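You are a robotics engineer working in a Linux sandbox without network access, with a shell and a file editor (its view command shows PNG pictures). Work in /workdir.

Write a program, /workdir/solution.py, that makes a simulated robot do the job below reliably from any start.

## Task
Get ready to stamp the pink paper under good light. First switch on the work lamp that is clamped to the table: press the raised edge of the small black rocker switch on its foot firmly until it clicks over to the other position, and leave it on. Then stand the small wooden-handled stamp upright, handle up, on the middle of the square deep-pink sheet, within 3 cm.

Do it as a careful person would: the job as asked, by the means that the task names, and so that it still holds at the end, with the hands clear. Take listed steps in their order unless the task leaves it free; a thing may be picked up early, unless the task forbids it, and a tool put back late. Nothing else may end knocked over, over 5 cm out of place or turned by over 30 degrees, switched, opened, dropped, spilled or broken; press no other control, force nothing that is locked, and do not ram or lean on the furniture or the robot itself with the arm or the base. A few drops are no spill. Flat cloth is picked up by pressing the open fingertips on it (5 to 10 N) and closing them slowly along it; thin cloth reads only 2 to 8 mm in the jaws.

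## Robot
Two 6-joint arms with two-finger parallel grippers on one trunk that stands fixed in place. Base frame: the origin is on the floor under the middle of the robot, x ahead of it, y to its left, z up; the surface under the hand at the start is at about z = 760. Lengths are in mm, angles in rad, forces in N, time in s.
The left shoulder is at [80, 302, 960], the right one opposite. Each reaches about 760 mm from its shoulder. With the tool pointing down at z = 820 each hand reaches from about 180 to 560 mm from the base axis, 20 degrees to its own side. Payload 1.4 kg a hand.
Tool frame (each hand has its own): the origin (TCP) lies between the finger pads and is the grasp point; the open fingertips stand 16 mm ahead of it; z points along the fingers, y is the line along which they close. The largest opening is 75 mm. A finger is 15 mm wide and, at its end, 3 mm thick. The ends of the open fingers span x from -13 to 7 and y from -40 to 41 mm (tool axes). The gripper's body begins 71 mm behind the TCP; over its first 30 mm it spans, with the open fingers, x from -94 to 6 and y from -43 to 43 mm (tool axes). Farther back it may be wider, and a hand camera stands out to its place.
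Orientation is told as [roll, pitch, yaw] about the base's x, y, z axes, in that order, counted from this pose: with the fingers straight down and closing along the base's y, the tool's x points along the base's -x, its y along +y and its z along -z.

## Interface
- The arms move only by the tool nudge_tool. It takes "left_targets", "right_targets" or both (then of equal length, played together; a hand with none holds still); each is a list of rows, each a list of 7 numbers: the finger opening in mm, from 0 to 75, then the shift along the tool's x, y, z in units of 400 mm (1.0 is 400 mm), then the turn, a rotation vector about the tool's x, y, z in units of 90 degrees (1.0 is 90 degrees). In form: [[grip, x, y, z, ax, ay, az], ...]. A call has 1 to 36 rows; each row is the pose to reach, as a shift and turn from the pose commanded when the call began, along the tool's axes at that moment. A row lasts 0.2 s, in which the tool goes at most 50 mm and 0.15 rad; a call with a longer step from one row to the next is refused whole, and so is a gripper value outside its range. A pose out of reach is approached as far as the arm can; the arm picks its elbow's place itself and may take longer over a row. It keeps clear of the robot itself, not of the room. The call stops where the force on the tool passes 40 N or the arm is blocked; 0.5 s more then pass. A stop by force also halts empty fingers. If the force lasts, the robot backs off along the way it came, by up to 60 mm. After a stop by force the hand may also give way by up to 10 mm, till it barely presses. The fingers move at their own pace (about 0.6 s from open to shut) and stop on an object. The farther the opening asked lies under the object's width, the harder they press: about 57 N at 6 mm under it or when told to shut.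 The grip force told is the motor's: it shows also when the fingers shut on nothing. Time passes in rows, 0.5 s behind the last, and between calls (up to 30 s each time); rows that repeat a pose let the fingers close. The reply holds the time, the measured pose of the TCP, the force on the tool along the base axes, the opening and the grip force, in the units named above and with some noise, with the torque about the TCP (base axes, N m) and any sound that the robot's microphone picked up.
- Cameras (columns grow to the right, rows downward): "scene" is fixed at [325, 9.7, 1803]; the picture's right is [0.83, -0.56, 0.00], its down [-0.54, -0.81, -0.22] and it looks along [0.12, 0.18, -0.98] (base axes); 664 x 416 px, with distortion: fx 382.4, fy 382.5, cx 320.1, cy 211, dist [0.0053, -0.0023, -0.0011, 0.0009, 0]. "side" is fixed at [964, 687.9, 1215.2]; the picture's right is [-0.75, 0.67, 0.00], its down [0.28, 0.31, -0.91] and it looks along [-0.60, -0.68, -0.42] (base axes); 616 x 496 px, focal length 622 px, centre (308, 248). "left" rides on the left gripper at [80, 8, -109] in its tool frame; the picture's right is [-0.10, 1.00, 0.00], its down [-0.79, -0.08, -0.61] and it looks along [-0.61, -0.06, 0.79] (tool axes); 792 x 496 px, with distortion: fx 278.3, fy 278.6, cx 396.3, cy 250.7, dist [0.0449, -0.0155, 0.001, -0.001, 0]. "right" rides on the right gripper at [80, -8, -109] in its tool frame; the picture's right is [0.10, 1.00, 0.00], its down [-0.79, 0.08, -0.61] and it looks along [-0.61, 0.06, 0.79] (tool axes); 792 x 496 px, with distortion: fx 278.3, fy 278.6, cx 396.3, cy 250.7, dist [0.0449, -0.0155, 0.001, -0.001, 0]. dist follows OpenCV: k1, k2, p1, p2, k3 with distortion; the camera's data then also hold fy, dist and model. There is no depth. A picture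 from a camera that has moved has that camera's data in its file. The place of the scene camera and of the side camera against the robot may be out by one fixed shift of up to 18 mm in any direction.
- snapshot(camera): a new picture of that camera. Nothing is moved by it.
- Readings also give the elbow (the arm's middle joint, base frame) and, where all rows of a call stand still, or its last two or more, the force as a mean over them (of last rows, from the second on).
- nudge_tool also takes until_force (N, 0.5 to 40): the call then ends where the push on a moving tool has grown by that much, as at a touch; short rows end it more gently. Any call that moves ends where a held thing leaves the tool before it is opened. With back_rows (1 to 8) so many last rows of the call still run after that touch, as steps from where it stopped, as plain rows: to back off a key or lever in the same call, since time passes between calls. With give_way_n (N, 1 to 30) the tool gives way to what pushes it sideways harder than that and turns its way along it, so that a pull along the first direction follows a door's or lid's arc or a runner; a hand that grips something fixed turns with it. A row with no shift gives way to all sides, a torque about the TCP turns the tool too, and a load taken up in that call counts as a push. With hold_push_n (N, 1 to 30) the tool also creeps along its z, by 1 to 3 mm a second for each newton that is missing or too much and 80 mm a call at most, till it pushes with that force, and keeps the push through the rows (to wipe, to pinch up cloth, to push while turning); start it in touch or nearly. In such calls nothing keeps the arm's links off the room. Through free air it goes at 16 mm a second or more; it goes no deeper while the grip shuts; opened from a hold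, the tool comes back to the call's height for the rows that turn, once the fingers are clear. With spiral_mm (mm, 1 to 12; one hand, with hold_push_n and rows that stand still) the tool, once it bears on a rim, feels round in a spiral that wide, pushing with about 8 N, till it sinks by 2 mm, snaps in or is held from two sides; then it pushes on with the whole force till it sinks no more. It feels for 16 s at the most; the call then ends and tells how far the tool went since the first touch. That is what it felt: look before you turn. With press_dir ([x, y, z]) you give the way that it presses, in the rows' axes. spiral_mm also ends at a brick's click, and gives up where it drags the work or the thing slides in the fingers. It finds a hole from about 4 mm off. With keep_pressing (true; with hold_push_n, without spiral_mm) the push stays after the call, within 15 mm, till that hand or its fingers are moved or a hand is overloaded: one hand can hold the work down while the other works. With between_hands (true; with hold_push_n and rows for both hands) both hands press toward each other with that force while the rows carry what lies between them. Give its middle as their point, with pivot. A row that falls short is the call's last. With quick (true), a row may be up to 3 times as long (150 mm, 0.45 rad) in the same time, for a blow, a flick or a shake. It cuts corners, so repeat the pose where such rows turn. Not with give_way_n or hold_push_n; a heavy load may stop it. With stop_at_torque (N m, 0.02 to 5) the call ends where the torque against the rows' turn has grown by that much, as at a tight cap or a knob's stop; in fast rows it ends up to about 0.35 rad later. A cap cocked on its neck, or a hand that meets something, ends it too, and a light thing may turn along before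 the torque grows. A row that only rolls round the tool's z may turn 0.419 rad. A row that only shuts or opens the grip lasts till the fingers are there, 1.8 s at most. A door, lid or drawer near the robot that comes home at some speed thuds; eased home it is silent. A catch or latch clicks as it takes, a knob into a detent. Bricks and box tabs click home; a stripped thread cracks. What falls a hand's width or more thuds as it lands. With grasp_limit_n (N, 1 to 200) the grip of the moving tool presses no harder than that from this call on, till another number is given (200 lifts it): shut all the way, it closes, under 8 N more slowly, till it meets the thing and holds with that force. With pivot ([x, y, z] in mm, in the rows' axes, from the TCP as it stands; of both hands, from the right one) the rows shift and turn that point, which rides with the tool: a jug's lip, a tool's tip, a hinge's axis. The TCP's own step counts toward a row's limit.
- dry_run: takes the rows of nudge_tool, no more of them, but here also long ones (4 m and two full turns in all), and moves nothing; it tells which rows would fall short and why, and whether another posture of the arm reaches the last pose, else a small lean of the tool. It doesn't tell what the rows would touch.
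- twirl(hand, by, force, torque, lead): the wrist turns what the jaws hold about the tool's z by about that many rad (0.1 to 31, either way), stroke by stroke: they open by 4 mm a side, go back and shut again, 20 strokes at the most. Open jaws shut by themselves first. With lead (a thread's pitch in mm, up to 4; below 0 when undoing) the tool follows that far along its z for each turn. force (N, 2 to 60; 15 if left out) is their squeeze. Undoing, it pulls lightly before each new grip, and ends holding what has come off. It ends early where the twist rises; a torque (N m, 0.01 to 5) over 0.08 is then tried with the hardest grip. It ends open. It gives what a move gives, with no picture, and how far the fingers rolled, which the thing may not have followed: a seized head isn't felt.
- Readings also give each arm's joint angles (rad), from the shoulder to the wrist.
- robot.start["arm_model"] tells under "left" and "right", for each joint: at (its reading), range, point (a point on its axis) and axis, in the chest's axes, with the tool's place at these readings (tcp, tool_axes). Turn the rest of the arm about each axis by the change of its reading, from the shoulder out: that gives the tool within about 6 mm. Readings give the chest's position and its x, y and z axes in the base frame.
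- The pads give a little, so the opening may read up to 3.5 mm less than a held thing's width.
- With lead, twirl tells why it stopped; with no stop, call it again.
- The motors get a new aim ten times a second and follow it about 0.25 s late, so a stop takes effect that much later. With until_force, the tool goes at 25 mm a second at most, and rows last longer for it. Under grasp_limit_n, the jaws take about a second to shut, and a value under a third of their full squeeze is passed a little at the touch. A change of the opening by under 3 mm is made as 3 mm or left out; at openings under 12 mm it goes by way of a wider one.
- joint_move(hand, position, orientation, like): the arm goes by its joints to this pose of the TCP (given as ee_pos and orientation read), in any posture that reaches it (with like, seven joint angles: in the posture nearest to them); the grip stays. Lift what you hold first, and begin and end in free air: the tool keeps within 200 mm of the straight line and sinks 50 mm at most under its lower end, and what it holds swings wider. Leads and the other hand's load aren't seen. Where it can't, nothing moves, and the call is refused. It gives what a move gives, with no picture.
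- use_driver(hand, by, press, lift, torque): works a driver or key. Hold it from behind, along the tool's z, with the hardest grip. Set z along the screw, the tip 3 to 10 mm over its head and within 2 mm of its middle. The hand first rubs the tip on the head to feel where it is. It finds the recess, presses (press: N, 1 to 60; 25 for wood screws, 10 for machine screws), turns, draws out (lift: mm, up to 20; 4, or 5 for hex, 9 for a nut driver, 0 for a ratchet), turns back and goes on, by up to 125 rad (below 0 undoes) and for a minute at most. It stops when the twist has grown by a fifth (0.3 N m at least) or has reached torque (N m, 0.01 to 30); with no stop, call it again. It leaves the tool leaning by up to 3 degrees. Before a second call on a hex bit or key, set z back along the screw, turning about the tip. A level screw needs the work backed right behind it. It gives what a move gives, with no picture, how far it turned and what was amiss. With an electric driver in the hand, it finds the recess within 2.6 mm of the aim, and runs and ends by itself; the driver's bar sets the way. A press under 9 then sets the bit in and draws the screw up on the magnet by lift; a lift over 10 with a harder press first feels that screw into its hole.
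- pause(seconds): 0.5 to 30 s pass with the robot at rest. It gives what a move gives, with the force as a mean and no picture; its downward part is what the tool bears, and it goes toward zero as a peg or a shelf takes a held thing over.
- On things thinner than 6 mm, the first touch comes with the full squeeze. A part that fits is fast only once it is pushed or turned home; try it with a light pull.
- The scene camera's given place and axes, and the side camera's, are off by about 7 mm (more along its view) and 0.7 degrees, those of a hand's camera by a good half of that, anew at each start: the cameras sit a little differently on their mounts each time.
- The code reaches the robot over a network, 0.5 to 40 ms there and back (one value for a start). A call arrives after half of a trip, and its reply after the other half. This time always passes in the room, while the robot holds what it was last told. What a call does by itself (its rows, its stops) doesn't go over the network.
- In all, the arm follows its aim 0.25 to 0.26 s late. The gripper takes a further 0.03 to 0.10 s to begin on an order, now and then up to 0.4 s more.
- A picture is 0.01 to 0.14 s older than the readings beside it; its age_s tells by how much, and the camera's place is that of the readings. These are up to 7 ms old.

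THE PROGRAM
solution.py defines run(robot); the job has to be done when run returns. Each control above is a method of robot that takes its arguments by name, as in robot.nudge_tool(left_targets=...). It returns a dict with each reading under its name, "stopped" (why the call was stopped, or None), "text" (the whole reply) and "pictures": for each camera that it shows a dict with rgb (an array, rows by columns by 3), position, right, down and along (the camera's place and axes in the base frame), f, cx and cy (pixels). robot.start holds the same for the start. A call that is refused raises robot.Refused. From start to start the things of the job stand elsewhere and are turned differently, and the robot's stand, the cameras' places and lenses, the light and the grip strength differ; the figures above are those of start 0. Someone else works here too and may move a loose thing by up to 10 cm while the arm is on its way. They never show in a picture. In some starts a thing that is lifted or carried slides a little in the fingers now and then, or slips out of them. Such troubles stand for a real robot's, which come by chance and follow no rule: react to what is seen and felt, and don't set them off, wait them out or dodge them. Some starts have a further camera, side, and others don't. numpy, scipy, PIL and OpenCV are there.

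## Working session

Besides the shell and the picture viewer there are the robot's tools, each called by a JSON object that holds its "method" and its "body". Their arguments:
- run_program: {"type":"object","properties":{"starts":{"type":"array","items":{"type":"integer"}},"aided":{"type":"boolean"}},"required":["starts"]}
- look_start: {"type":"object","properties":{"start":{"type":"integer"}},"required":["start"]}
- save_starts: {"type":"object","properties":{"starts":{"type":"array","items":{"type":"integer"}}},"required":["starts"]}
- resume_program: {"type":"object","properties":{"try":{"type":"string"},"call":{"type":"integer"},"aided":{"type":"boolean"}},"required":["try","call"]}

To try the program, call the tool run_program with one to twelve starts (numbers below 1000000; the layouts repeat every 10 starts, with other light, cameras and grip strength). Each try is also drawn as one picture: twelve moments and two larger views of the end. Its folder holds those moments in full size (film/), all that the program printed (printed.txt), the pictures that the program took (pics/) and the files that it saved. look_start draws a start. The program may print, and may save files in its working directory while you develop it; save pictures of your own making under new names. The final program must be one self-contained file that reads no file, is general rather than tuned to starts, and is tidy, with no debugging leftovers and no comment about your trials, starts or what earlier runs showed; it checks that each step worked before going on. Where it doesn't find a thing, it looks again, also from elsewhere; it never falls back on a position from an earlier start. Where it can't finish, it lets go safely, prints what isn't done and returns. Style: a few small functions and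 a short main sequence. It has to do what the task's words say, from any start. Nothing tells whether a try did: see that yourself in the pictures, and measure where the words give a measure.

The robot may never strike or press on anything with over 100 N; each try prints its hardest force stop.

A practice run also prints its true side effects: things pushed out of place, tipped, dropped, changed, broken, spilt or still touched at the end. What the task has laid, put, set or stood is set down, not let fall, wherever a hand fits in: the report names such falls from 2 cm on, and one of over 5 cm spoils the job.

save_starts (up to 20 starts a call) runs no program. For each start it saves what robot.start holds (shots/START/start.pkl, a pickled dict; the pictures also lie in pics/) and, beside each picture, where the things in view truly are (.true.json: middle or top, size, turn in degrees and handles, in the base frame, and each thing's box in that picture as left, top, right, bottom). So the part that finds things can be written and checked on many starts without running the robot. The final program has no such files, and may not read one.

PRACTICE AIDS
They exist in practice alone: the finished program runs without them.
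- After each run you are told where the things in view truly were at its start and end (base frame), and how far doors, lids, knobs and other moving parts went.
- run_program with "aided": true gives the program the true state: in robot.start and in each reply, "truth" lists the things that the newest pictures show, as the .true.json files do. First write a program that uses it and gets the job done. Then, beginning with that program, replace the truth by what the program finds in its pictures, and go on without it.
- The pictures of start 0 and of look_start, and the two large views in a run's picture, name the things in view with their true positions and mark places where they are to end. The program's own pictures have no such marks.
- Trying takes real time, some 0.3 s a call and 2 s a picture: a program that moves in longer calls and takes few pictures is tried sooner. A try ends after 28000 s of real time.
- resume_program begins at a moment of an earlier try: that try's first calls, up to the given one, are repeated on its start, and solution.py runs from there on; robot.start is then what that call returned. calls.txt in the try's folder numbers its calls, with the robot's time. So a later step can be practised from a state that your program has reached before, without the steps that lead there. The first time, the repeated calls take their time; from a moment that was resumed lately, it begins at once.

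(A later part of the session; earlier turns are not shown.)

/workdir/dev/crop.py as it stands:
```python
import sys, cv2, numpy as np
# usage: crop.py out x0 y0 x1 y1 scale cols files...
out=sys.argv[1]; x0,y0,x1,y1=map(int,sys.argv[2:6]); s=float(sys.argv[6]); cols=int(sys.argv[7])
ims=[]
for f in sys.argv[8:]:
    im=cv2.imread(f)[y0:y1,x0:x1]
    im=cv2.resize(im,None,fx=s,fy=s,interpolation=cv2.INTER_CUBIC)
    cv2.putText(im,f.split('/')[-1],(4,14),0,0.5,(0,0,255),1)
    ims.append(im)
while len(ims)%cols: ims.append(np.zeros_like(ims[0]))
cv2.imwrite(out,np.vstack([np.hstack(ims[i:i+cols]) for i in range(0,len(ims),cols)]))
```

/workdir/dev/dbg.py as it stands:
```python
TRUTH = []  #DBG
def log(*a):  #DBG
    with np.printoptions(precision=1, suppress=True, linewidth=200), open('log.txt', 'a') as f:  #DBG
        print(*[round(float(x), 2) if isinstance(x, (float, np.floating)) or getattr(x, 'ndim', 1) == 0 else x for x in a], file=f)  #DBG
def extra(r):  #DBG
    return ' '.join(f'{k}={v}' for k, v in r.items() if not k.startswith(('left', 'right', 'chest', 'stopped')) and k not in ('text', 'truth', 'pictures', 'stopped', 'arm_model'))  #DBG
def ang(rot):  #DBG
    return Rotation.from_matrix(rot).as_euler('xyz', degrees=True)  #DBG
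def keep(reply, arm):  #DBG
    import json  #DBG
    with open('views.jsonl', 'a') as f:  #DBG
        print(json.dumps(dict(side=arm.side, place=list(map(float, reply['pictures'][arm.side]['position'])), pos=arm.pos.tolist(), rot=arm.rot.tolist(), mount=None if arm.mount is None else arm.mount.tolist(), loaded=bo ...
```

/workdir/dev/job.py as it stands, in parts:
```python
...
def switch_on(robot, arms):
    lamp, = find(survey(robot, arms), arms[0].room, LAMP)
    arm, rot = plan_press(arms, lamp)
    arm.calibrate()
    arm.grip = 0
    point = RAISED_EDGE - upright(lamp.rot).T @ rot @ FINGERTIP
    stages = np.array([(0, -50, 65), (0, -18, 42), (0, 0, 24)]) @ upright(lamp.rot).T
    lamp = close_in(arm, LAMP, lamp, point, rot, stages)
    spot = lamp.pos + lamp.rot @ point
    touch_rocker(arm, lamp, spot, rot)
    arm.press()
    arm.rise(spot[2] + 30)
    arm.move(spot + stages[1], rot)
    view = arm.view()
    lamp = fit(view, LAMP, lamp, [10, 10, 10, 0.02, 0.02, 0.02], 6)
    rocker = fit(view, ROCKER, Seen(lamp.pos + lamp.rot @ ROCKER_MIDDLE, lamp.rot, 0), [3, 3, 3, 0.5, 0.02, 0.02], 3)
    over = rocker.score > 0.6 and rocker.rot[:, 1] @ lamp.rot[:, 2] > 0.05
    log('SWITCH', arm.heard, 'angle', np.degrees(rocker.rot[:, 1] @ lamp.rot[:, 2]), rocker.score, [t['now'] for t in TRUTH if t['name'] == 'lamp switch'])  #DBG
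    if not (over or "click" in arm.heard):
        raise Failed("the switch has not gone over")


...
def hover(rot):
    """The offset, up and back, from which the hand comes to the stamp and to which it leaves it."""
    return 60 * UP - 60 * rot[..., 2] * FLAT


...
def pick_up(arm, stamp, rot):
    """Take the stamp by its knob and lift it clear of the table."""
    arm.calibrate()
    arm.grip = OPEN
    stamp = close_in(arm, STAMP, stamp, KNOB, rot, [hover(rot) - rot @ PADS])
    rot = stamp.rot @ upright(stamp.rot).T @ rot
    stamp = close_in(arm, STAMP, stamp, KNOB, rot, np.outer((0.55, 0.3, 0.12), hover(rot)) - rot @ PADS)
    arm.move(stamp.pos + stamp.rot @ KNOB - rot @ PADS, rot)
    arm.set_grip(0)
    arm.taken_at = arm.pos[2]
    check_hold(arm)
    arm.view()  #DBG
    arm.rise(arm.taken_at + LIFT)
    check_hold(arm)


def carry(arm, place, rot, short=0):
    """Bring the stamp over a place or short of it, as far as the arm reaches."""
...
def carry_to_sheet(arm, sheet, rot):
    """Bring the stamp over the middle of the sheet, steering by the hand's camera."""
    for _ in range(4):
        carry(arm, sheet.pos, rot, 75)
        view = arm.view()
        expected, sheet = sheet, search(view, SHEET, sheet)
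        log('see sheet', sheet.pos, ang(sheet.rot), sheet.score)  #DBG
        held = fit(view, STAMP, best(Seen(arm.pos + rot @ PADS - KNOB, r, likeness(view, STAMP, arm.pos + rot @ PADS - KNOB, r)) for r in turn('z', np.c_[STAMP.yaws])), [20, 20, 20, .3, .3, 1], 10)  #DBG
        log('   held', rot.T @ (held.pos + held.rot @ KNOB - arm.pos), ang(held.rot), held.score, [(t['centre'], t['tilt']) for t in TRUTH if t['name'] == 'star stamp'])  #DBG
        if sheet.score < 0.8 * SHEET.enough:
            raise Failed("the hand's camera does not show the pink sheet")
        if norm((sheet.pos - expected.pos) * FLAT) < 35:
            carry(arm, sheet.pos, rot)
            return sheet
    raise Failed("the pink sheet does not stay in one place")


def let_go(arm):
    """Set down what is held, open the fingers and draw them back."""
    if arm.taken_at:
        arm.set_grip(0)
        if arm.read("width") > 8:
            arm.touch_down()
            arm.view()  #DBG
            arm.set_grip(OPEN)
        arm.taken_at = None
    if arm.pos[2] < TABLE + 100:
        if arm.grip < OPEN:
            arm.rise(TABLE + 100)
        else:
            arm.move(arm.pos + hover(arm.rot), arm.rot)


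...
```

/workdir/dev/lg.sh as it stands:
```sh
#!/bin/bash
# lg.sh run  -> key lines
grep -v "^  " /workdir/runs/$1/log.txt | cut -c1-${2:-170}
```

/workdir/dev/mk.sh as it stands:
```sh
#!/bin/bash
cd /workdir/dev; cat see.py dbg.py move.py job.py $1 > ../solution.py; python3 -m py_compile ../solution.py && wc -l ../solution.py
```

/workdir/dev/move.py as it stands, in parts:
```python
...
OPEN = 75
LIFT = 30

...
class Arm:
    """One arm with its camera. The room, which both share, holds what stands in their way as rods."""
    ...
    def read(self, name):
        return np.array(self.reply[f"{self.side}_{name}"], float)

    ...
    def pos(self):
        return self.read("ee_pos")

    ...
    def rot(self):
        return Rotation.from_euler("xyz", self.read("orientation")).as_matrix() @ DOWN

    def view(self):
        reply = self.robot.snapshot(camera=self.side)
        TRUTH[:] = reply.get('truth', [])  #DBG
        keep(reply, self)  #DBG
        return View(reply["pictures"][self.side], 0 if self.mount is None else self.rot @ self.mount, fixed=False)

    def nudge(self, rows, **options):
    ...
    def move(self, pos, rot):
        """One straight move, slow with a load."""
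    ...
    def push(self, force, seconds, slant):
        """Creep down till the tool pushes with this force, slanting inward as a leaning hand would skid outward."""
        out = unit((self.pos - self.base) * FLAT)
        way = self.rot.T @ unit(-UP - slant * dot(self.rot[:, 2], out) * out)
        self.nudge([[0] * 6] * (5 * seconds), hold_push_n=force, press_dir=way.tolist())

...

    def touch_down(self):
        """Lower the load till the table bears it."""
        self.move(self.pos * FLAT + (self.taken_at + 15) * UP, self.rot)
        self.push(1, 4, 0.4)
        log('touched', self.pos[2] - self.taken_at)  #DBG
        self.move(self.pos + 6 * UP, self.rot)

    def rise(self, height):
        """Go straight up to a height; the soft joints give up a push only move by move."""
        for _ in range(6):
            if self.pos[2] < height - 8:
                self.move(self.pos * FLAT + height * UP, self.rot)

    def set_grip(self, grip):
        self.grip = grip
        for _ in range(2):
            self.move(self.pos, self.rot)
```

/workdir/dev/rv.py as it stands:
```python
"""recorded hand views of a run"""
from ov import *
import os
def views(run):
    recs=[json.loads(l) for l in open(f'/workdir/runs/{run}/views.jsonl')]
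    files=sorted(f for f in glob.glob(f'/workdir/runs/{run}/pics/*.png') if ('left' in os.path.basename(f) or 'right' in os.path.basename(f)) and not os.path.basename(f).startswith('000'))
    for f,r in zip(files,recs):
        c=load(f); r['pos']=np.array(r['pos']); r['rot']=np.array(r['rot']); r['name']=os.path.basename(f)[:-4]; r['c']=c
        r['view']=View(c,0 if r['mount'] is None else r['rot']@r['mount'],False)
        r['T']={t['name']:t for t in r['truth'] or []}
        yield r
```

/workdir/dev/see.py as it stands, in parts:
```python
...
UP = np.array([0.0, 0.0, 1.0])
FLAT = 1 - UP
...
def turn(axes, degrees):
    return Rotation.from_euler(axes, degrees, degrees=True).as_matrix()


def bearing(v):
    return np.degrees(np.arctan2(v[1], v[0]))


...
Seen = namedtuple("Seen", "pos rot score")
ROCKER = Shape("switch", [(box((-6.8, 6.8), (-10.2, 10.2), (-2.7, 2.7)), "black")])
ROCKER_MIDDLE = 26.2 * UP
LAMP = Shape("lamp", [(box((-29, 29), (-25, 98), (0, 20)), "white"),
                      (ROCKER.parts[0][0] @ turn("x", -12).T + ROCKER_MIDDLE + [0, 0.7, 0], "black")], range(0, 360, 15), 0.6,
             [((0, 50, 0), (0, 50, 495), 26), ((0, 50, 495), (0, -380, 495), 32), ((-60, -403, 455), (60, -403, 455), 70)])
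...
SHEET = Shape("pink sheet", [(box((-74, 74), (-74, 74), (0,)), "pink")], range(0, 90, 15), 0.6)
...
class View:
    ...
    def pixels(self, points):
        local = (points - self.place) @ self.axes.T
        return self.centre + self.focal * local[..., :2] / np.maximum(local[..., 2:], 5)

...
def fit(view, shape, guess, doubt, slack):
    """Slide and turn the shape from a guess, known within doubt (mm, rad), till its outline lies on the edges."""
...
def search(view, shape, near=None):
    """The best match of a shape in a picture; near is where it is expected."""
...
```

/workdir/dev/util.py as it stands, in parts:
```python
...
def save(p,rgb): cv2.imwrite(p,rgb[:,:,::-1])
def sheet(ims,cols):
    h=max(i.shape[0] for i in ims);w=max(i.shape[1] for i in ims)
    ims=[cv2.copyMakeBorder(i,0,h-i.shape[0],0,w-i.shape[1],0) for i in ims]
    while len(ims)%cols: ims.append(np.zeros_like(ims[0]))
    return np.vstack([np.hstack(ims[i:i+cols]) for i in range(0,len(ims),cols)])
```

```bash
cd /workdir/runs; for s in 2 5 6 7 8; do echo == $s; ../dev/lg.sh 011_start$s 140 | grep -E "TOUCH|SWITCH|plan|RESULT|TROUBLE|touched|fingers"; grep click 011_start$s/log.txt | grep -v SWITCH | cut -c1-120; done; sed -n '/see sheet/,/RESULT/p' 011_start5/log.txt | cut -c1-130;  sed -n '/see sheet/,/RESULT/p' 011_start2/log.txt | cut -c1-130
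```

```text
== 2
plan press left -10.0 0.0 15.0 64.56 (array([14.8]), array([64.9]))
fingers left [-2.7 -3.6  2.6] 0.56
TOUCH [ 3.3 -1.2  1.2] tip [-0.1 -8.7 34.5] miss [ 5.9 -0.1  0. ] 0.78 [-12.0]
SWITCH click angle 22.13 0.85 [12.0]
plan carry left 1 0 55.0 30.0 -68.0 -23.1
touched 0.6
RESULT [-7.1 16.7 -0.7] [-2.5 14.6 -6.4] 0.77 0.84 true [-5. 18. 31.]
   l 6 [488.6 191.2 801.1] [14. -2. -9.] F [ 2.5 -1.8  7.7] w 0.0  t=28.9 heard=click
== 5
plan press left -10.0 0.0 15.0 64.56 (array([14.8]), array([46.2]))
fingers left [-4.1 -2.6  0.8] 0.57
TOUCH [ 3.2 -1.2 -2.2] tip [-0.4 -6.8 31.7] miss [4.  1.7 0. ] 0.77 [-12.0]
SWITCH click angle 22.01 0.85 [12.0]
plan carry left 1 0 55.8 36.0 -46.72 -23.27
TROUBLE the stamp is not where it was seen
plan carry left 1 0 57.8 36.0 -30.86 -23.27
touched 2.1
RESULT [-14.    1.   -0.8] [-6.  -2.9 -9. ] 0.75 0.82 true [-15.   2.  31.]
   l 4 [489.8 188.9 802.3] [ 14.  -1. -11.] F [ 2.2 -2.   4.8] w 0.0  t=29.1 heard=click
== 6
plan press right 0.0 25.0 25.0 65.0 (array([23.4]), array([41.1]))
fingers right [ 1.6 -2.4  0.5] 0.58
TOUCH [-2.4 -1.  -1.8] tip [-6.2 -9.8 27.3] miss [-9.7 -5.6  0. ] 0.48 [12.0]
SWITCH click angle 11.03 0.83 [12.0]
plan carry right 1 0 48.8 51.0 63.47 15.14
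touched 3.4
RESULT [-5.5 -7.   0.2] [ 0.5 -5.2 -3.7] 0.82 0.86 true [-9. -8. 31.]
   r 1 [580.1   0.9 802.7] [ 26. -25.  -0.] F [6.2 2.3 4.1] w 0.0  t=24.8 heard=click
== 7
plan press left 0.0 20.0 15.0 64.7 (array([14.9]), array([48.8]))
fingers left [ 0.7 -0.   2.9] 0.56
TOUCH [-0.5 -1.3 -2.7] tip [ -5.  -10.4  30. ] miss [-2.9 -2.3  0. ] 0.6 [-0.5]
SWITCH click angle 6.45 0.81 [12.0]
plan carry left 1 0 53.6 57.0 -46.53 -25.92
TROUBLE the stamp is not where it was seen
plan carry left 1 0 53.6 57.0 -44.39 -25.92
touched -0.6
RESULT [-4.8  6.8 -0.6] [ 0.   4.2 -3.4] 0.7 0.83 true [-4.  7. 31.]
   l 4 [530.5 140.9 804.8] [ 15. -21.  -0.] F [ 7.  -4.2  7.1] w 0.0  t=27.7 heard=click
== 8
plan press left -10.0 0.0 15.0 64.56 (array([14.8]), array([56.]))
fingers left [ 3.6  3.1 -3.3] 0.55
TOUCH [ 1.9  0.5 -3.3] tip [-2.  -8.6 30.7] miss [ 1.8 -0.1  0. ] 0.76 [-12.0]
SWITCH click angle 1.15 0.81 [12.0]
plan carry left 1 0 58.4 33.0 -31.76 -19.16
TROUBLE the stamp is not where it was seen
plan carry left 1 0 58.4 33.0 -25.1 -19.16
touched 1.0
RESULT [-5.3 -3.4 -0. ] [ 1.6 -6.6 -7.4] 0.74 0.84 true [-6. -3. 31.]
   l 6 [487.3 243.4 799.5] [ 14.  -1. -11.] F [-0.1 -1.1  6.3] w 0.0  t=29.7 heard=click
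see sheet [623.4  52.5 780.6] [-3.5 -2.6  8.5] 0.7
   held [1.3 0.1 1.9] [-6.5 -1.2 31.3] 0.85 [([539.0, 100.0, 830.0], 1)]
  to [621.7  53.2 851.8]
   l  [620.6  55.3 847.9] [ -1. -37. -23.] F [-5.5  3.1 -0.7] w 22.0  t=71.3
  to [620.6  55.3 847.9]
   l  [620.7  55.6 847.8] [ -1. -37. -23.] F [-9.3  3.7 -2.3] w 22.0  t=72.4
  to [620.7  55.6 847.8]
   l  [620.8  55.6 847.9] [ -1. -37. -23.] F [-7.8  4.  -0.9] w 22.0  t=73.6
  to [620.8  55.6 836.8]
   l  [622.9  53.8 843.7] [ -1. -38. -23.] F [ 1.3 -0.4  1.7] w 22.0  t=74.7
   l 1 [621.3  54.3 823.9] [ -1. -39. -23.] F [ 5.2 -3.3  2.9] w 22.0  t=79.3
touched 2.1
  to [621.3  54.3 829.9]
   l  [620.9  54.1 824.2] [ -1. -39. -23.] F [-2.6  1.6  0.7] w 22.0  t=80.4
  to [620.9  54.1 824.2]
   l  [617.1  55.7 821.7] [ -1. -38. -22.] F [-12.8   5.7   0.9] w 75.0  t=82.1
  to [617.1  55.7 821.7]
   l  [617.1  56.1 821.8] [ -1. -38. -22.] F [-7.1  3.1 -0.2] w 75.0  t=83.3
  to [583.8  71.4 881.8]
   l  [584.   70.5 871.4] [ -1. -37. -22.] F [ 6.  -2.8  0.1] w 75.0  t=84.8
  to [561.1  81.  913.4]
   l  [561.1  81.6 913.1] [ -1. -37. -22.] F [ 5.5 -1.9  0.4] w 75.0  t=86.2
RESULT [-14.    1.   -0.8] [-6.  -2.9 -9. ] 0.75 0.82 true [-15.   2.  31.]
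see sheet [619.6  62.5 767.9] [-2.4  0.4 10.3] 0.65
   held [-5.7 -0.6  1.6] [-1.   0.8 58.8] 0.83 [([526.0, 102.0, 832.0], 1)]
 travel left legs 1 here/there 56.98 3.75
  to [612.1  65.6 841.9]
   l  [615.6  65.3 847. ] [ -3. -30. -21.] F [-12.2   3.9  -0.1] w 22.4  t=65.0
  to [615.6  65.3 847. ]
   l  [614.   65.5 843.9] [ -2. -30. -21.] F [-9.8  2.5 -0.9] w 22.4  t=66.2
  to [614.   65.5 843.9]
   l  [614.1  65.5 843.9] [ -2. -30. -21.] F [-9.2  3.8  0. ] w 22.4  t=67.3
  to [614.1  65.5 826.9]
   l  [610.7  67.1 814.1] [ -2. -28. -21.] F [10.1 -3.5 -0.5] w 22.4  t=68.6
   l 1 [613.5  67.3 812.5] [ -2. -30. -21.] F [ 8.4 -3.7  3.5] w 22.4  t=73.2
touched 0.6
  to [613.5  67.3 818.5]
   l  [613.5  67.5 812.7] [ -2. -30. -21.] F [-0.5  0.2  1.6] w 22.4  t=74.3
  to [613.5  67.5 812.7]
   l  [611.7  68.5 812.1] [ -2. -30. -21.] F [-6.1  2.7  0.2] w 74.9  t=75.9
  to [611.7  68.5 812.1]
   l  [611.7  68.5 812.1] [ -2. -30. -21.] F [-7.   3.2  0.6] w 74.9  t=77.0
  to [584.8  81.7 872.1]
   l  [582.1  81.7 860.8] [ -2. -29. -21.] F [ 9.6 -5.1  0.4] w 74.9  t=78.5
  to [563.9  90.6 902.8]
   l  [565.5  89.3 904. ] [ -2. -29. -21.] F [ 4.5 -2.7  0.6] w 74.9  t=79.9
RESULT [-7.1 16.7 -0.7] [-2.5 14.6 -6.4] 0.77 0.84 true [-5. 18. 31.]
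```

```bash
cd /workdir/dev; cat > t7.py <<'EOF'
from rv import *
import sys
ims=[]
for run in sys.argv[1:]:
    V=list(views(run))
    for i,r in enumerate(V):
        T=r['T']
        if r['loaded'] and 'pink sheet' in T:
            print(run,r['name'],r['pos'],T['pink sheet']['centre'],T.get('star stamp',{}).get('centre'))
    L=[r for r in V if r['loaded']]
    for r in L[1:3]:
        v=r['view']; s=search(v,SHEET,Seen(np.array(r['T']['pink sheet']['centre'],float),np.eye(3),1))
        im=np.clip(v.rgb,0,255).astype(np.uint8).copy()
        cv2.polylines(im,[cv2.convexHull(np.round(v.pixels(s.pos+SHEET.parts[0][0]@s.rot.T)).astype(np.int32))],True,(0,255,0),1)
        print('   ',s.pos,s.score)
        ims.append(im[:300,100:700])
save('/tmp/a.png',sheet(ims,2))
EOF
python3 t7.py 011_start2 011_start5 011_start7
```

```text
011_start2 045_left [289.   47.6 811.9] [620.0, 60.0, 760.0] [296.0, 53.0, 791.0]
011_start2 049_left [524.4  97.9 852.8] [620.0, 60.0, 760.0] [526.0, 102.0, 832.0]
011_start2 058_left [613.5  67.5 812.7] [620.0, 55.0, 760.0] [614.0, 73.0, 791.0]
    [619.58  62.52 767.9 ] 0.6543474406504102
    [620.16  50.03 767.61] 0.8063670908709154
011_start5 050_left [370.9  98.3 821.8] [620.0, 60.0, 760.0] [370.0, 114.0, 791.0]
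011_start5 054_left [543.2  89.1 862. ] [620.0, 60.0, 760.0] [539.0, 100.0, 830.0]
011_start5 063_left [620.9  54.1 824.2] [629.0, 65.0, 760.0] [616.0, 68.0, 791.0]
    [623.37  52.52 780.58] 0.6992946459228494
    [629.83  52.45 776.25] 0.7802501490449332
011_start7 050_left [430.1 -76.  823.7] [670.0, 10.0, 760.0] [430.0, -63.0, 792.0]
011_start7 055_left [599.9  33.6 870.4] [670.0, 10.0, 760.0] [596.0, 40.0, 839.0]
011_start7 064_left [669.    2.9 823.5] [671.0, 5.0, 760.0] [665.0, 10.0, 792.0]
    [669.75   2.32 776.16] 0.8874953922355673
    [668.86  -1.2  773.17] 0.8151655062796254
```

View /tmp/a.png

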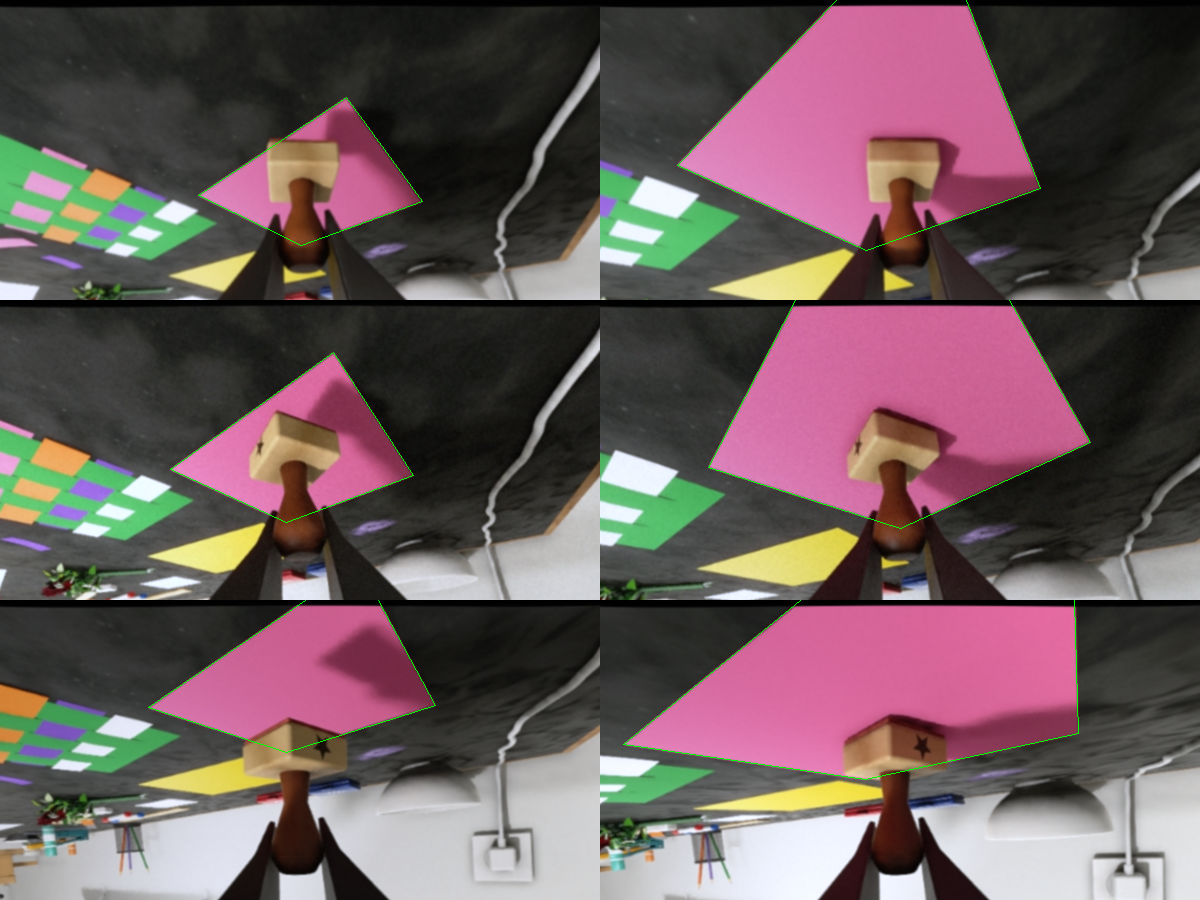

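```bash
cd /workdir/dev; tail -16 ../runs/011_start5/calls.txt | tr '\n' ';'; cat > e2.py <<'EOF'

def run(robot):
    room = {}
    arm = Arm(robot, 'left', room); arm.grip = 0; arm.taken_at = 821.8
    def show(tag):
        T = {t['name']: t for t in robot.snapshot(camera='left')['truth']}
        log(tag, T['pink sheet']['centre'], T['pink sheet'].get('corners', [0])[0], {k: v for k, v in T['star stamp'].items() if k in ('centre', 'tilt', 'turned', 'turn', 'yaw')})
    arm.reply = robot.pause(seconds=0.5)
    show('start')
    arm.move(arm.pos * FLAT + (arm.taken_at + 15) * UP, arm.rot); show('15')
    for k in range(5):
        arm.push(1, 1, 0.4); show(k)
    arm.reply = robot.pause(seconds=3); show('pause')
    arm.set_grip(75); show('open')
    arm.reply = robot.pause(seconds=3); show('pause')
    arm.move(arm.pos + hover(arm.rot), arm.rot)
EOF
./mk.sh e2.py; python3 -c "
import json
d=json.loads(open('/workdir/runs/011_start5/views.jsonl').readlines()[-1]); print([t for t in d['truth'] if t['name'] in ('pink sheet','star stamp')])"
```

```text
43 68.8 s nudge_tool;44 68.8 s snapshot;45 71.3 s nudge_tool;46 72.4 s nudge_tool;47 73.6 s nudge_tool;48 74.7 s nudge_tool;49 79.3 s nudge_tool;50 80.4 s nudge_tool;51 80.4 s snapshot;52 82.1 s nudge_tool;53 83.3 s nudge_tool;54 84.8 s nudge_tool;55 86.2 s nudge_tool;56 86.2 s snapshot;57 89.4 s nudge_tool;58 92.6 s nudge_tool;674 ../solution.py
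[{'name': 'star stamp', 'centre': [613.0, 67.0, 791.0], 'size': [34.0, 34.0, 62.0], 'yaw': -60.0, 'tilt': 0, 'foot_top_z': [760.0, 822.0]}, {'name': 'pink sheet', 'centre': [628.0, 65.0, 760.0], 'corners': [[718.0, 12.0, 760.0], [681.0, 155.0, 760.0], [538.0, 117.0, 760.0], [575.0, -26.0, 760.0]], 'top_z': 760.0, 'own_corners': [[538.0, 117.0, 760.0], [575.0, -26.0, 760.0], [718.0, 12.0, 760.0], [681.0, 155.0, 760.0]], 'lies_open': 1.0}]
```

{"method": "resume_program", "body": {"try": "011_start5", "call": 45, "aided": true}}

```text
start 5: the program ran to its end; ended at 93 s after 22 calls; force stops 0; side effects: none; picture: runs/012_start5/film.png
truly, at the start (base frame, mm): lamp switch middle [485.0, 210.0, 785.0], turned to -12.0 degrees (shut -12.0, open 12.0); star stamp middle [319.0, 107.0, 791.0], turned -70.0 degrees; pink sheet middle [620.0, 60.0, 760.0], its own corners [[540.0, 127.0, 760.0], [553.0, -20.0, 760.0], [700.0, -7.0, 760.0], [687.0, 140.0, 760.0]], 100% lying open; lamp head middle [484.0, -193.0, 1208.0], turned to 0.0 degrees (shut 0.0, open 45.0); pink woven strip middle [475.0, -135.0, 760.0], its own corners [[454.0, -56.0, 760.0], [471.0, -217.0, 760.0], [496.0, -214.0, 760.0], [479.0, -53.0, 760.0]], 100% lying open; lamp arm middle [485.0, 72.0, 1253.0], turned to 0.0 degrees (shut 0.0, open 60.0); orange woven strip middle [505.0, -132.0, 761.0], its own corners [[484.0, -50.0, 761.0], [501.0, -216.0, 761.0], [526.0, -213.0, 761.0], [509.0, -48.0, 761.0]], 100% lying open; woven paper mat middle [520.0, -130.0, 761.0], its own corners [[428.0, -64.0, 760.0], [443.0, -214.0, 760.0], [612.0, -196.0, 760.0], [597.0, -47.0, 760.0]], 100% lying open; purple woven strip middle [535.0, -129.0, 761.0], its own corners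 [[514.0, -49.0, 760.0], [531.0, -210.0, 760.0], [556.0, -208.0, 760.0], [539.0, -47.0, 760.0]], 100% lying open; green paper offcut middle [435.0, -275.0, 761.0], its own corners [[415.0, -246.0, 761.0], [445.0, -309.0, 762.0], [455.0, -304.0, 762.0], [426.0, -241.0, 761.0]], 100% lying open; pink paper offcut middle [485.0, -265.0, 761.0], its own corners [[491.0, -237.0, 761.0], [463.0, -284.0, 761.0], [480.0, -294.0, 761.0], [507.0, -246.0, 761.0]], 100% lying open; white woven strip middle [565.0, -125.0, 761.0], its own corners [[544.0, -44.0, 761.0], [561.0, -209.0, 761.0], [586.0, -207.0, 760.0], [568.0, -42.0, 760.0]], 100% lying open; purple paper offcut middle [545.0, -288.0, 761.0], its own corners [[521.0, -289.0, 761.0], [563.0, -304.0, 762.0], [569.0, -288.0, 762.0], [527.0, -272.0, 761.0]], 100% lying open
truly, at the end (base frame, mm): lamp switch middle [485.0, 209.0, 785.0], turned to 12.0 degrees (shut -12.0, open 12.0); star stamp middle [613.0, 67.0, 791.0], turned -59.0 degrees; pink sheet middle [628.0, 65.0, 760.0], its own corners [[536.0, 115.0, 760.0], [578.0, -27.0, 760.0], [720.0, 15.0, 760.0], [678.0, 157.0, 760.0]], 100% lying open; white woven strip middle [565.0, -125.0, 761.0], its own corners [[544.0, -44.0, 761.0], [561.0, -209.0, 761.0], [586.0, -207.0, 760.0], [568.0, -42.0, 760.0]], 100% lying open; purple woven strip middle [535.0, -129.0, 761.0], its own corners [[514.0, -49.0, 760.0], [531.0, -210.0, 760.0], [556.0, -208.0, 760.0], [539.0, -47.0, 760.0]], 100% lying open; woven paper mat middle [520.0, -130.0, 761.0], its own corners [[428.0, -64.0, 760.0], [443.0, -214.0, 760.0], [612.0, -196.0, 760.0], [597.0, -47.0, 760.0]], 100% lying open; orange woven strip middle [505.0, -132.0, 761.0], its own corners [[484.0, -50.0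, 761.0], [501.0, -216.0, 761.0], [526.0, -213.0, 761.0], [509.0, -48.0, 761.0]], 100% lying open; green paper offcut middle [435.0, -275.0, 761.0], its own corners [[415.0, -246.0, 761.0], [445.0, -309.0, 762.0], [455.0, -304.0, 762.0], [426.0, -241.0, 761.0]], 100% lying open; pink woven strip middle [475.0, -135.0, 760.0], its own corners [[454.0, -56.0, 760.0], [471.0, -217.0, 760.0], [496.0, -214.0, 760.0], [479.0, -53.0, 760.0]], 100% lying open; work lamp cord middle [817.0, 218.0, 777.0]; pink paper offcut middle [485.0, -265.0, 761.0], its own corners [[491.0, -237.0, 761.0], [463.0, -284.0, 761.0], [480.0, -294.0, 761.0], [507.0, -246.0, 761.0]], 100% lying open; yellow sheet middle [750.0, -140.0, 760.0], its own corners [[683.0, -30.0, 760.0], [669.0, -240.0, 760.0], [816.0, -250.0, 760.0], [831.0, -41.0, 760.0]], 100% lying open; folded white sheet middle [514.0, -562.0, 762.0], its own corners [[567.0, -449.0, 760.0], [607.0, -653.0, 760.0], [606.0, -654.0, 761.0], [563.0, -448.0, 761.0]], 52% lying open; purple paper offcut middle [545.0, -288.0, 761.0], its own corners [[521.0, -289.0, 761.0], [563.0, -304.0, 762.0], [569.0, -288.0, 762.0], [527.0, -272.0, 761.0]], 100% lying open; water bowl middle [925.0, 105.0, 794.0], turned -90.0 degrees; blue ink pad lid middle [929.0, -50.0, 773.0], turned to -0.0 degrees (shut 0.0, open 125.0)
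truly, parts that move: lamp switch turns from -12 (shut) to 12 (open) degrees: -12 at the start, -12 to 12 on the way, 12 at the end; lamp head turns from 0 (shut) to 45 (open) degrees: 0 at the start, 0 to 0 on the way, 0 at the end; lamp arm turns from 0 (shut) to 60 (open) degrees: 0 at the start, 0 to 0 on the way, 0 at the end; blue ink pad lid turns from 0 (shut) to 125 (open) degrees: -0 at the start, -0 to -0 on the way, -0 at the end
```

```bash
cd /workdir/runs; cut -c1-160 $(ls -d 0* | tail -1)/log.txt
```

```text
start [620.0, 60.0, 760.0] [700.0, -7.0, 760.0] {'centre': [615.0, 68.0, 815.0], 'yaw': -60.0, 'tilt': 2}
  to [620.6  55.5 836.8]
   l  [622.6  55.  841.6] [ -1. -38. -23.] F [ 1.7 -1.   0.3] w 22.0  t=73.5
15 [620.0, 60.0, 760.0] [700.0, -7.0, 760.0] {'centre': [617.0, 68.0, 809.0], 'yaw': -60.0, 'tilt': 1}
   l 1 [622.4  55.  825.1] [ -1. -38. -23.] F [ 9.3 -4.5  1.4] w 22.0  t=75.1
0 [622.0, 60.0, 760.0] [704.0, -5.0, 760.0] {'centre': [616.0, 68.0, 792.0], 'yaw': -60.0, 'tilt': 3}
   l 1 [622.2  54.8 824.9] [ -1. -38. -23.] F [ 8.  -2.9  2.5] w 22.0  t=76.7
1 [626.0, 63.0, 760.0] [714.0, 6.0, 760.0] {'centre': [616.0, 68.0, 792.0], 'yaw': -60.0, 'tilt': 3}
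   l 1 [621.9  55.1 824. ] [ -1. -39. -23.] F [ 5.8 -3.2  3.3] w 22.0  t=78.3
2 [629.0, 65.0, 760.0] [720.0, 14.0, 760.0] {'centre': [616.0, 68.0, 792.0], 'yaw': -60.0, 'tilt': 3}
   l 1 [621.8  55.  823.9] [ -1. -39. -23.] F [ 4.6 -2.   4.5] w 22.0  t=79.9
3 [629.0, 65.0, 760.0] [720.0, 14.0, 760.0] {'centre': [616.0, 68.0, 792.0], 'yaw': -60.0, 'tilt': 3}
   l 1 [622.   54.8 823.9] [ -1. -39. -23.] F [ 6.3 -2.7  4.8] w 22.0  t=81.4
4 [629.0, 65.0, 760.0] [720.0, 14.0, 760.0] {'centre': [616.0, 68.0, 792.0], 'yaw': -60.0, 'tilt': 3}
pause [629.0, 65.0, 760.0] [720.0, 14.0, 760.0] {'centre': [616.0, 68.0, 792.0], 'yaw': -60.0, 'tilt': 3}
  to [622.2  54.8 823.9]
   l  [621.3  55.3 822.4] [ -1. -39. -22.] F [ 2.3 -0.1  1.7] w 75.0  t=86.6
  to [621.3  55.3 822.4]
   l  [621.2  55.4 822.1] [ -1. -39. -22.] F [ 3.3 -1.1  2.4] w 75.0  t=87.8
open [628.0, 65.0, 760.0] [720.0, 15.0, 760.0] {'centre': [613.0, 67.0, 791.0], 'yaw': -59.0, 'tilt': 0}
pause [628.0, 65.0, 760.0] [720.0, 15.0, 760.0] {'centre': [613.0, 67.0, 791.0], 'yaw': -59.0, 'tilt': 0}
  to [586.6  71.2 881.7]
   l  [583.2  71.9 860.5] [ -1. -37. -22.] F [ 5.2 -2.4 -0.3] w 75.0  t=93.3
```

```bash
cd /workdir/dev; cat > e2.py <<'EOF'

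def run(robot):
    room = {}
    arm = Arm(robot, 'left', room); arm.grip = 0; arm.taken_at = 821.8
    def show(tag):
        T = {t['name']: t for t in robot.snapshot(camera='left')['truth']}
        c = np.array(T['pink sheet']['own_corners'])
        log('S', tag, c.mean(0), bearing(c[2] - c[1]), {k: v for k, v in T['star stamp'].items() if k in ('centre', 'tilt')}, arm.read('wrist_force'))
    arm.reply = robot.pause(seconds=0.5)
    home, rot = arm.pos, arm.rot
    show('start')
    for f, sec in ((2, 2), (3, 2), (5, 2), (0, 0), (0, 1), (2, 2)):
        arm.move(home * FLAT + (arm.taken_at + 15) * UP, rot)
        if f:
            arm.push(f, sec, 0.4)
        else:
            arm.move(home * FLAT + (arm.taken_at - 8 - 10 * sec) * UP, rot)
        show((f, sec))
        arm.reply = robot.pause(seconds=1); show('  1 s later')
        arm.rise(home[2]); arm.move(home, rot); show('  lifted')
    arm.touch_down(); arm.set_grip(75)
    arm.move(arm.pos + hover(arm.rot), arm.rot)
EOF
./mk.sh e2.py
```

```text
680 ../solution.py
```

{"method": "resume_program", "body": {"try": "011_start5", "call": 45, "aided": true}}

```text
start 5: the program ran to its end; ended at 141 s after 64 calls; force stops 0; side effects: none; picture: runs/013_start5/film.png
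truly, at the start (base frame, mm): lamp switch middle [485.0, 210.0, 785.0], turned to -12.0 degrees (shut -12.0, open 12.0); star stamp middle [319.0, 107.0, 791.0], turned -70.0 degrees; pink sheet middle [620.0, 60.0, 760.0], its own corners [[540.0, 127.0, 760.0], [553.0, -20.0, 760.0], [700.0, -7.0, 760.0], [687.0, 140.0, 760.0]], 100% lying open; lamp head middle [484.0, -193.0, 1208.0], turned to 0.0 degrees (shut 0.0, open 45.0); pink woven strip middle [475.0, -135.0, 760.0], its own corners [[454.0, -56.0, 760.0], [471.0, -217.0, 760.0], [496.0, -214.0, 760.0], [479.0, -53.0, 760.0]], 100% lying open; lamp arm middle [485.0, 72.0, 1253.0], turned to 0.0 degrees (shut 0.0, open 60.0); orange woven strip middle [505.0, -132.0, 761.0], its own corners [[484.0, -50.0, 761.0], [501.0, -216.0, 761.0], [526.0, -213.0, 761.0], [509.0, -48.0, 761.0]], 100% lying open; woven paper mat middle [520.0, -130.0, 761.0], its own corners [[428.0, -64.0, 760.0], [443.0, -214.0, 760.0], [612.0, -196.0, 760.0], [597.0, -47.0, 760.0]], 100% lying open; purple woven strip middle [535.0, -129.0, 761.0], its own corners [[514.0, -49.0, 760.0], [531.0, -210.0, 760.0], [556.0, -208.0, 760.0], [539.0, -47.0, 760.0]], 100% lying open; green paper offcut middle [435.0, -275.0, 761.0], its own corners [[415.0, -246.0, 761.0], [445.0, -309.0, 762.0], [455.0, -304.0, 762.0], [426.0, -241.0, 761.0]], 100% lying open; pink paper offcut middle [485.0, -265.0, 761.0], its own corners [[491.0, -237.0, 761.0], [463.0, -284.0, 761.0], [480.0, -294.0, 761.0], [507.0, -246.0, 761.0]], 100% lying open; white woven strip middle [565.0, -125.0, 761.0], its own corners [[544.0, -44.0, 761.0], [561.0, -209.0, 761.0], [586.0, -207.0, 760.0], [568.0, -42.0, 760.0]], 100% lying open; purple paper offcut middle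 [545.0, -288.0, 761.0], its own corners [[521.0, -289.0, 761.0], [563.0, -304.0, 762.0], [569.0, -288.0, 762.0], [527.0, -272.0, 761.0]], 100% lying open
truly, at the end (base frame, mm): lamp switch middle [485.0, 209.0, 785.0], turned to 12.0 degrees (shut -12.0, open 12.0); star stamp middle [616.0, 67.0, 791.0], turned -61.0 degrees; pink sheet middle [620.0, 70.0, 760.0], its own corners [[538.0, 134.0, 760.0], [556.0, -13.0, 760.0], [703.0, 5.0, 760.0], [685.0, 152.0, 760.0]], 100% lying open; white woven strip middle [565.0, -125.0, 761.0], its own corners [[544.0, -44.0, 761.0], [561.0, -209.0, 761.0], [586.0, -207.0, 760.0], [568.0, -42.0, 760.0]], 100% lying open; purple woven strip middle [535.0, -129.0, 761.0], its own corners [[514.0, -49.0, 760.0], [531.0, -210.0, 760.0], [556.0, -208.0, 760.0], [539.0, -47.0, 760.0]], 100% lying open; woven paper mat middle [520.0, -130.0, 761.0], its own corners [[428.0, -64.0, 760.0], [443.0, -214.0, 760.0], [612.0, -196.0, 760.0], [597.0, -47.0, 760.0]], 100% lying open; orange woven strip middle [505.0, -132.0, 761.0], its own corners [[484.0, -50.0, 761.0], [501.0, -216.0, 761.0], [526.0, -213.0, 761.0], [509.0, -48.0, 761.0]], 100% lying open; green paper offcut middle [435.0, -275.0, 761.0], its own corners [[415.0, -246.0, 761.0], [445.0, -309.0, 762.0], [455.0, -304.0, 762.0], [426.0, -241.0, 761.0]], 100% lying open; pink woven strip middle [475.0, -135.0, 760.0], its own corners [[454.0, -56.0, 760.0], [471.0, -217.0, 760.0], [496.0, -214.0, 760.0], [479.0, -53.0, 760.0]], 100% lying open; work lamp cord middle [817.0, 218.0, 777.0]; pink paper offcut middle [485.0, -265.0, 761.0], its own corners [[491.0, -237.0, 761.0], [463.0, -284.0, 761.0], [480.0, -294.0, 761.0], [507.0, -246.0, 761.0]], 100% lying open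; yellow sheet middle [750.0, -140.0, 760.0], its own corners [[683.0, -30.0, 760.0], [669.0, -240.0, 760.0], [816.0, -250.0, 760.0], [831.0, -41.0, 760.0]], 100% lying open; folded white sheet middle [514.0, -562.0, 762.0], its own corners [[567.0, -449.0, 760.0], [607.0, -653.0, 760.0], [606.0, -654.0, 761.0], [563.0, -448.0, 761.0]], 52% lying open; purple paper offcut middle [545.0, -288.0, 761.0], its own corners [[521.0, -289.0, 761.0], [563.0, -304.0, 762.0], [569.0, -288.0, 762.0], [527.0, -272.0, 761.0]], 100% lying open; water bowl middle [925.0, 105.0, 794.0], turned -90.0 degrees; blue ink pad lid middle [929.0, -50.0, 773.0], turned to -0.0 degrees (shut 0.0, open 125.0)
truly, parts that move: lamp switch turns from -12 (shut) to 12 (open) degrees: -12 at the start, -12 to 12 on the way, 12 at the end; lamp head turns from 0 (shut) to 45 (open) degrees: 0 at the start, 0 to 0 on the way, 0 at the end; lamp arm turns from 0 (shut) to 60 (open) degrees: 0 at the start, 0 to 0 on the way, 0 at the end; blue ink pad lid turns from 0 (shut) to 125 (open) degrees: -0 at the start, -0 to -0 on the way, -0 at the end
```

```bash
cd /workdir/runs; grep "^S" $(ls -d 0* | tail -1)/log.txt
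```

```text
S start [620.  60. 760.] 5.05 {'centre': [615.0, 68.0, 815.0], 'tilt': 2} [-10.    3.5  -1.7]
S (2, 2) [627.  64. 760.] 9.33 {'centre': [621.0, 64.0, 791.0], 'tilt': 1} [ 4.  -1.6  4.2]
S   1 s later [627.  66. 760.] 7.36 {'centre': [621.0, 64.0, 791.0], 'tilt': 1} [ 5.1 -1.6  2.2]
S   lifted [619.   69.2 760. ] 7.75 {'centre': [620.0, 66.0, 835.0], 'tilt': 1} [-3.6  1.3 -0.1]
S (3, 2) [620.   68.8 760. ] 7.36 {'centre': [614.0, 70.0, 791.0], 'tilt': 2} [ 7.8 -3.4  3.3]
S   1 s later [620.   68.8 760. ] 7.36 {'centre': [614.0, 70.0, 791.0], 'tilt': 2} [ 8.2 -3.4  3.9]
S   lifted [618.   69.8 760. ] 6.6 {'centre': [622.0, 67.0, 839.0], 'tilt': 1} [-0.8  0.8  2. ]
S (5, 2) [618.5  69.5 760. ] 6.98 {'centre': [613.0, 69.0, 792.0], 'tilt': 3} [ 3.2 -1.2  4.4]
S   1 s later [618.5  69.5 760. ] 6.98 {'centre': [613.0, 69.0, 792.0], 'tilt': 3} [ 6.2 -2.5  4.8]
S   lifted [618.  70. 760.] 6.6 {'centre': [617.0, 68.0, 831.0], 'tilt': 2} [-8.5  3.6 -1.3]
S (0, 0) [620.8  69.  760. ] 6.55 {'centre': [621.0, 66.0, 791.0], 'tilt': 2} [-12.8   5.7   3.2]
S   1 s later [620.8  69.  760. ] 6.55 {'centre': [621.0, 66.0, 791.0], 'tilt': 2} [-6.5  2.2  2.1]
S   lifted [620.5  69.  760. ] 6.6 {'centre': [613.0, 70.0, 808.0], 'tilt': 4} [ 7.2 -3.3 -0.9]
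S (0, 1) [621.5  68.5 760. ] 6.21 {'centre': [622.0, 66.0, 793.0], 'tilt': 2} [-0.9  0.8  1.7]
S   1 s later [621.5  68.5 760. ] 6.21 {'centre': [622.0, 66.0, 792.0], 'tilt': 2} [-1.8  0.9  2.4]
S   lifted [621.5  68.5 760. ] 6.21 {'centre': [614.0, 69.0, 814.0], 'tilt': 4} [-0.2 -0.2 -3.1]
S (2, 2) [622.   68.5 760. ] 6.21 {'centre': [615.0, 69.0, 792.0], 'tilt': 2} [ 9.3 -4.1  1. ]
S   1 s later [622.  69. 760.] 6.6 {'centre': [615.0, 69.0, 792.0], 'tilt': 2} [ 6.8 -3.   1.3]
S   lifted [619.5  69.5 760. ] 6.98 {'centre': [619.0, 67.0, 835.0], 'tilt': 2} [-6.9  3.1  0.1]
```

```bash
cd /workdir/dev; cat > t8.py <<'EOF'
from rv import *
import sys
for run in sys.argv[1:]:
    out=[]
    for r in views(run):
        T=r['T']
        if 'lamp switch' not in T or r['mount'] is None: continue
        sw=np.array(T['lamp switch']['centre'],float)
        d=r['pos']-sw
        if not (abs(d[0])<30 and -75<d[1]<-18 and 40<d[2]<75): continue
        v=r['view']; lamp=search(v,LAMP,Seen(sw-25*UP,np.eye(3),1))
        res=[]
        rocker = fit(v, ROCKER, Seen(lamp.pos + lamp.rot @ ROCKER_MIDDLE, lamp.rot, 0), [3, 3, 3, 0.5, 0.02, 0.02], 3)
        res.append(round(np.degrees(rocker.rot[:, 1] @ lamp.rot[:, 2]),1))
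        sc=[fit(v, ROCKER, Seen(lamp.pos + lamp.rot @ ROCKER_MIDDLE, lamp.rot@turn('x',a), 0), [3, 3, 3, 0.01, 0.01, 0.01], 3).score for a in (-12,12)]
        out.append((T['lamp switch']['now'],res,np.round(sc,2).tolist()))
    print(run,out)
EOF
python3 t8.py 011_start2 011_start5 011_start6 011_start7 011_start8 009_start0 009_start4 006_start3 006_start9; cd ../runs/011_start8/pics; ls *scene.png; python3 /workdir/dev/crop.py /tmp/a.png 0 0 664 416 1 2 $(ls *scene.png | sed -n 2,3p)
```

```text
011_start2 [(-12.0, [np.float64(-7.7)], [0.86, 0.83])]
011_start5 [(-12.0, [np.float64(-7.0)], [0.81, 0.8])]
011_start6 [(-12.0, [np.float64(-10.2)], [0.85, 0.71]), (12.0, [np.float64(11.4)], [0.48, 0.83])]
011_start7 [(-12.0, [np.float64(-10.7)], [0.8, 0.68]), (-12.0, [np.float64(-11.3)], [0.86, 0.71])]
011_start8 [(-12.0, [np.float64(-9.0)], [0.85, 0.81]), (12.0, [np.float64(1.1)], [0.78, 0.81])]
009_start0 [(-12.0, [np.float64(-9.6)], [0.77, 0.68]), (12.0, [np.float64(8.6)], [0.6, 0.74])]
009_start4 [(-12.0, [np.float64(-8.1)], [0.8, 0.71]), (12.0, [np.float64(9.7)], [0.71, 0.78])]
006_start3 [(-12.0, [np.float64(-11.7)], [0.84, 0.71])]
006_start9 [(-12.0, [np.float64(-10.2)], [0.84, 0.75]), (12.0, [np.float64(5.8)], [0.73, 0.8])]
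000_scene.png
004_scene.png
032_scene.png
037_scene.png
```

View /tmp/a.png

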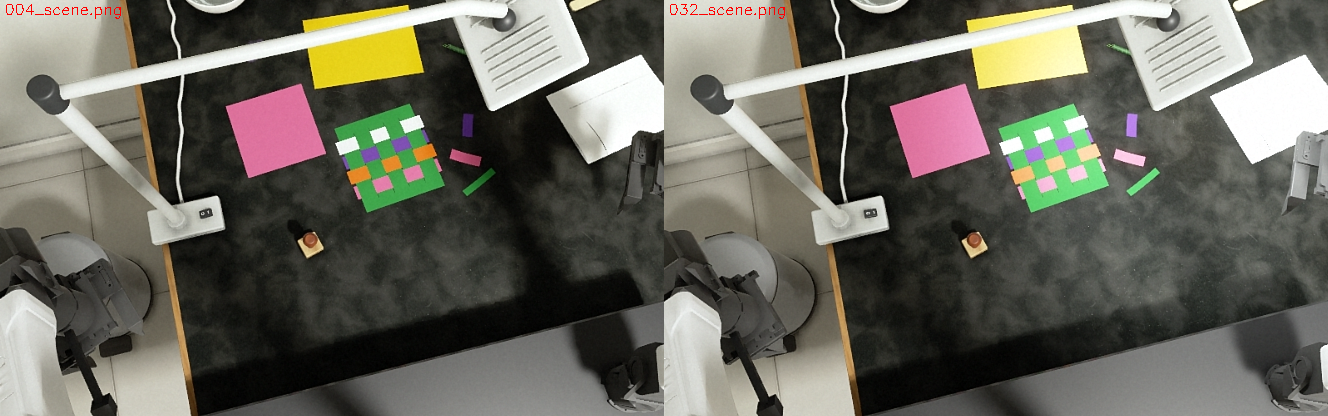

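```bash
cd /workdir/dev; python3 - <<'EOF'
s=open('move.py').read()
s=s.replace("LIFT = 30","LIFT = 26")
a=s.index("    def touch_down(self"); b=s.index("    def rise(")
s=s[:a]+'''    def touch_down(self):
        """Lower the load till the table bears it, and take the push off again."""
        self.move(self.pos * FLAT + (self.taken_at + 15) * UP, self.rot)
        for _ in range(3):
            self.push(2, 2, 0.4)
            if self.pos[2] < self.taken_at + 6:
                break
        log('touched', self.pos[2] - self.taken_at)  #DBG
        self.move(self.pos + 6 * UP, self.rot)

'''+s[b:]
s=s.replace('''        for _ in range(2):
            self.move(self.pos, self.rot)
''','''        self.nudge([[0] * 6] * 3)
''')
open('move.py','w').write(s)
s=open('job.py').read()
s=s.replace("lamp.rot[:, 2] > 0.05","lamp.rot[:, 2] > -0.02")
s=s.replace('''            carry(arm, sheet.pos, rot)
            return sheet''','''            carry(arm, sheet.pos, rot, 20)
            closer = fit(arm.view(), SHEET, sheet, [10, 10, 4, 0.02, 0.02, 0.05], 12)
            log('closer', closer.pos - sheet.pos, closer.score)  #DBG
            if closer.score > 0.8 * SHEET.enough:
                carry(arm, closer.pos, rot)
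                return closer''')
s=s.replace('''        arm.set_grip(0)
        if arm.read("width") > 8:
            arm.touch_down()
            arm.view()  #DBG
''','''        if arm.read("width") > 8:
            arm.touch_down()
            arm.view()  #DBG
''')
open('job.py','w').write(s)
EOF
./mk.sh; cat > sm.sh <<'EOF'
#!/bin/bash
# sm.sh runprefix -> summary
for d in /workdir/runs/$1_*; do echo "== $(basename $d)"; grep -E "^(TOUCH|SWITCH|plan|RESULT|TROUBLE|touched|closer|   held)" $d/log.txt | sed -E 's/\(array.*//; s/ +/ /g' | cut -c1-${2:-120}; done
EOF
chmod +x sm.sh
```

```text
663 ../solution.py
```

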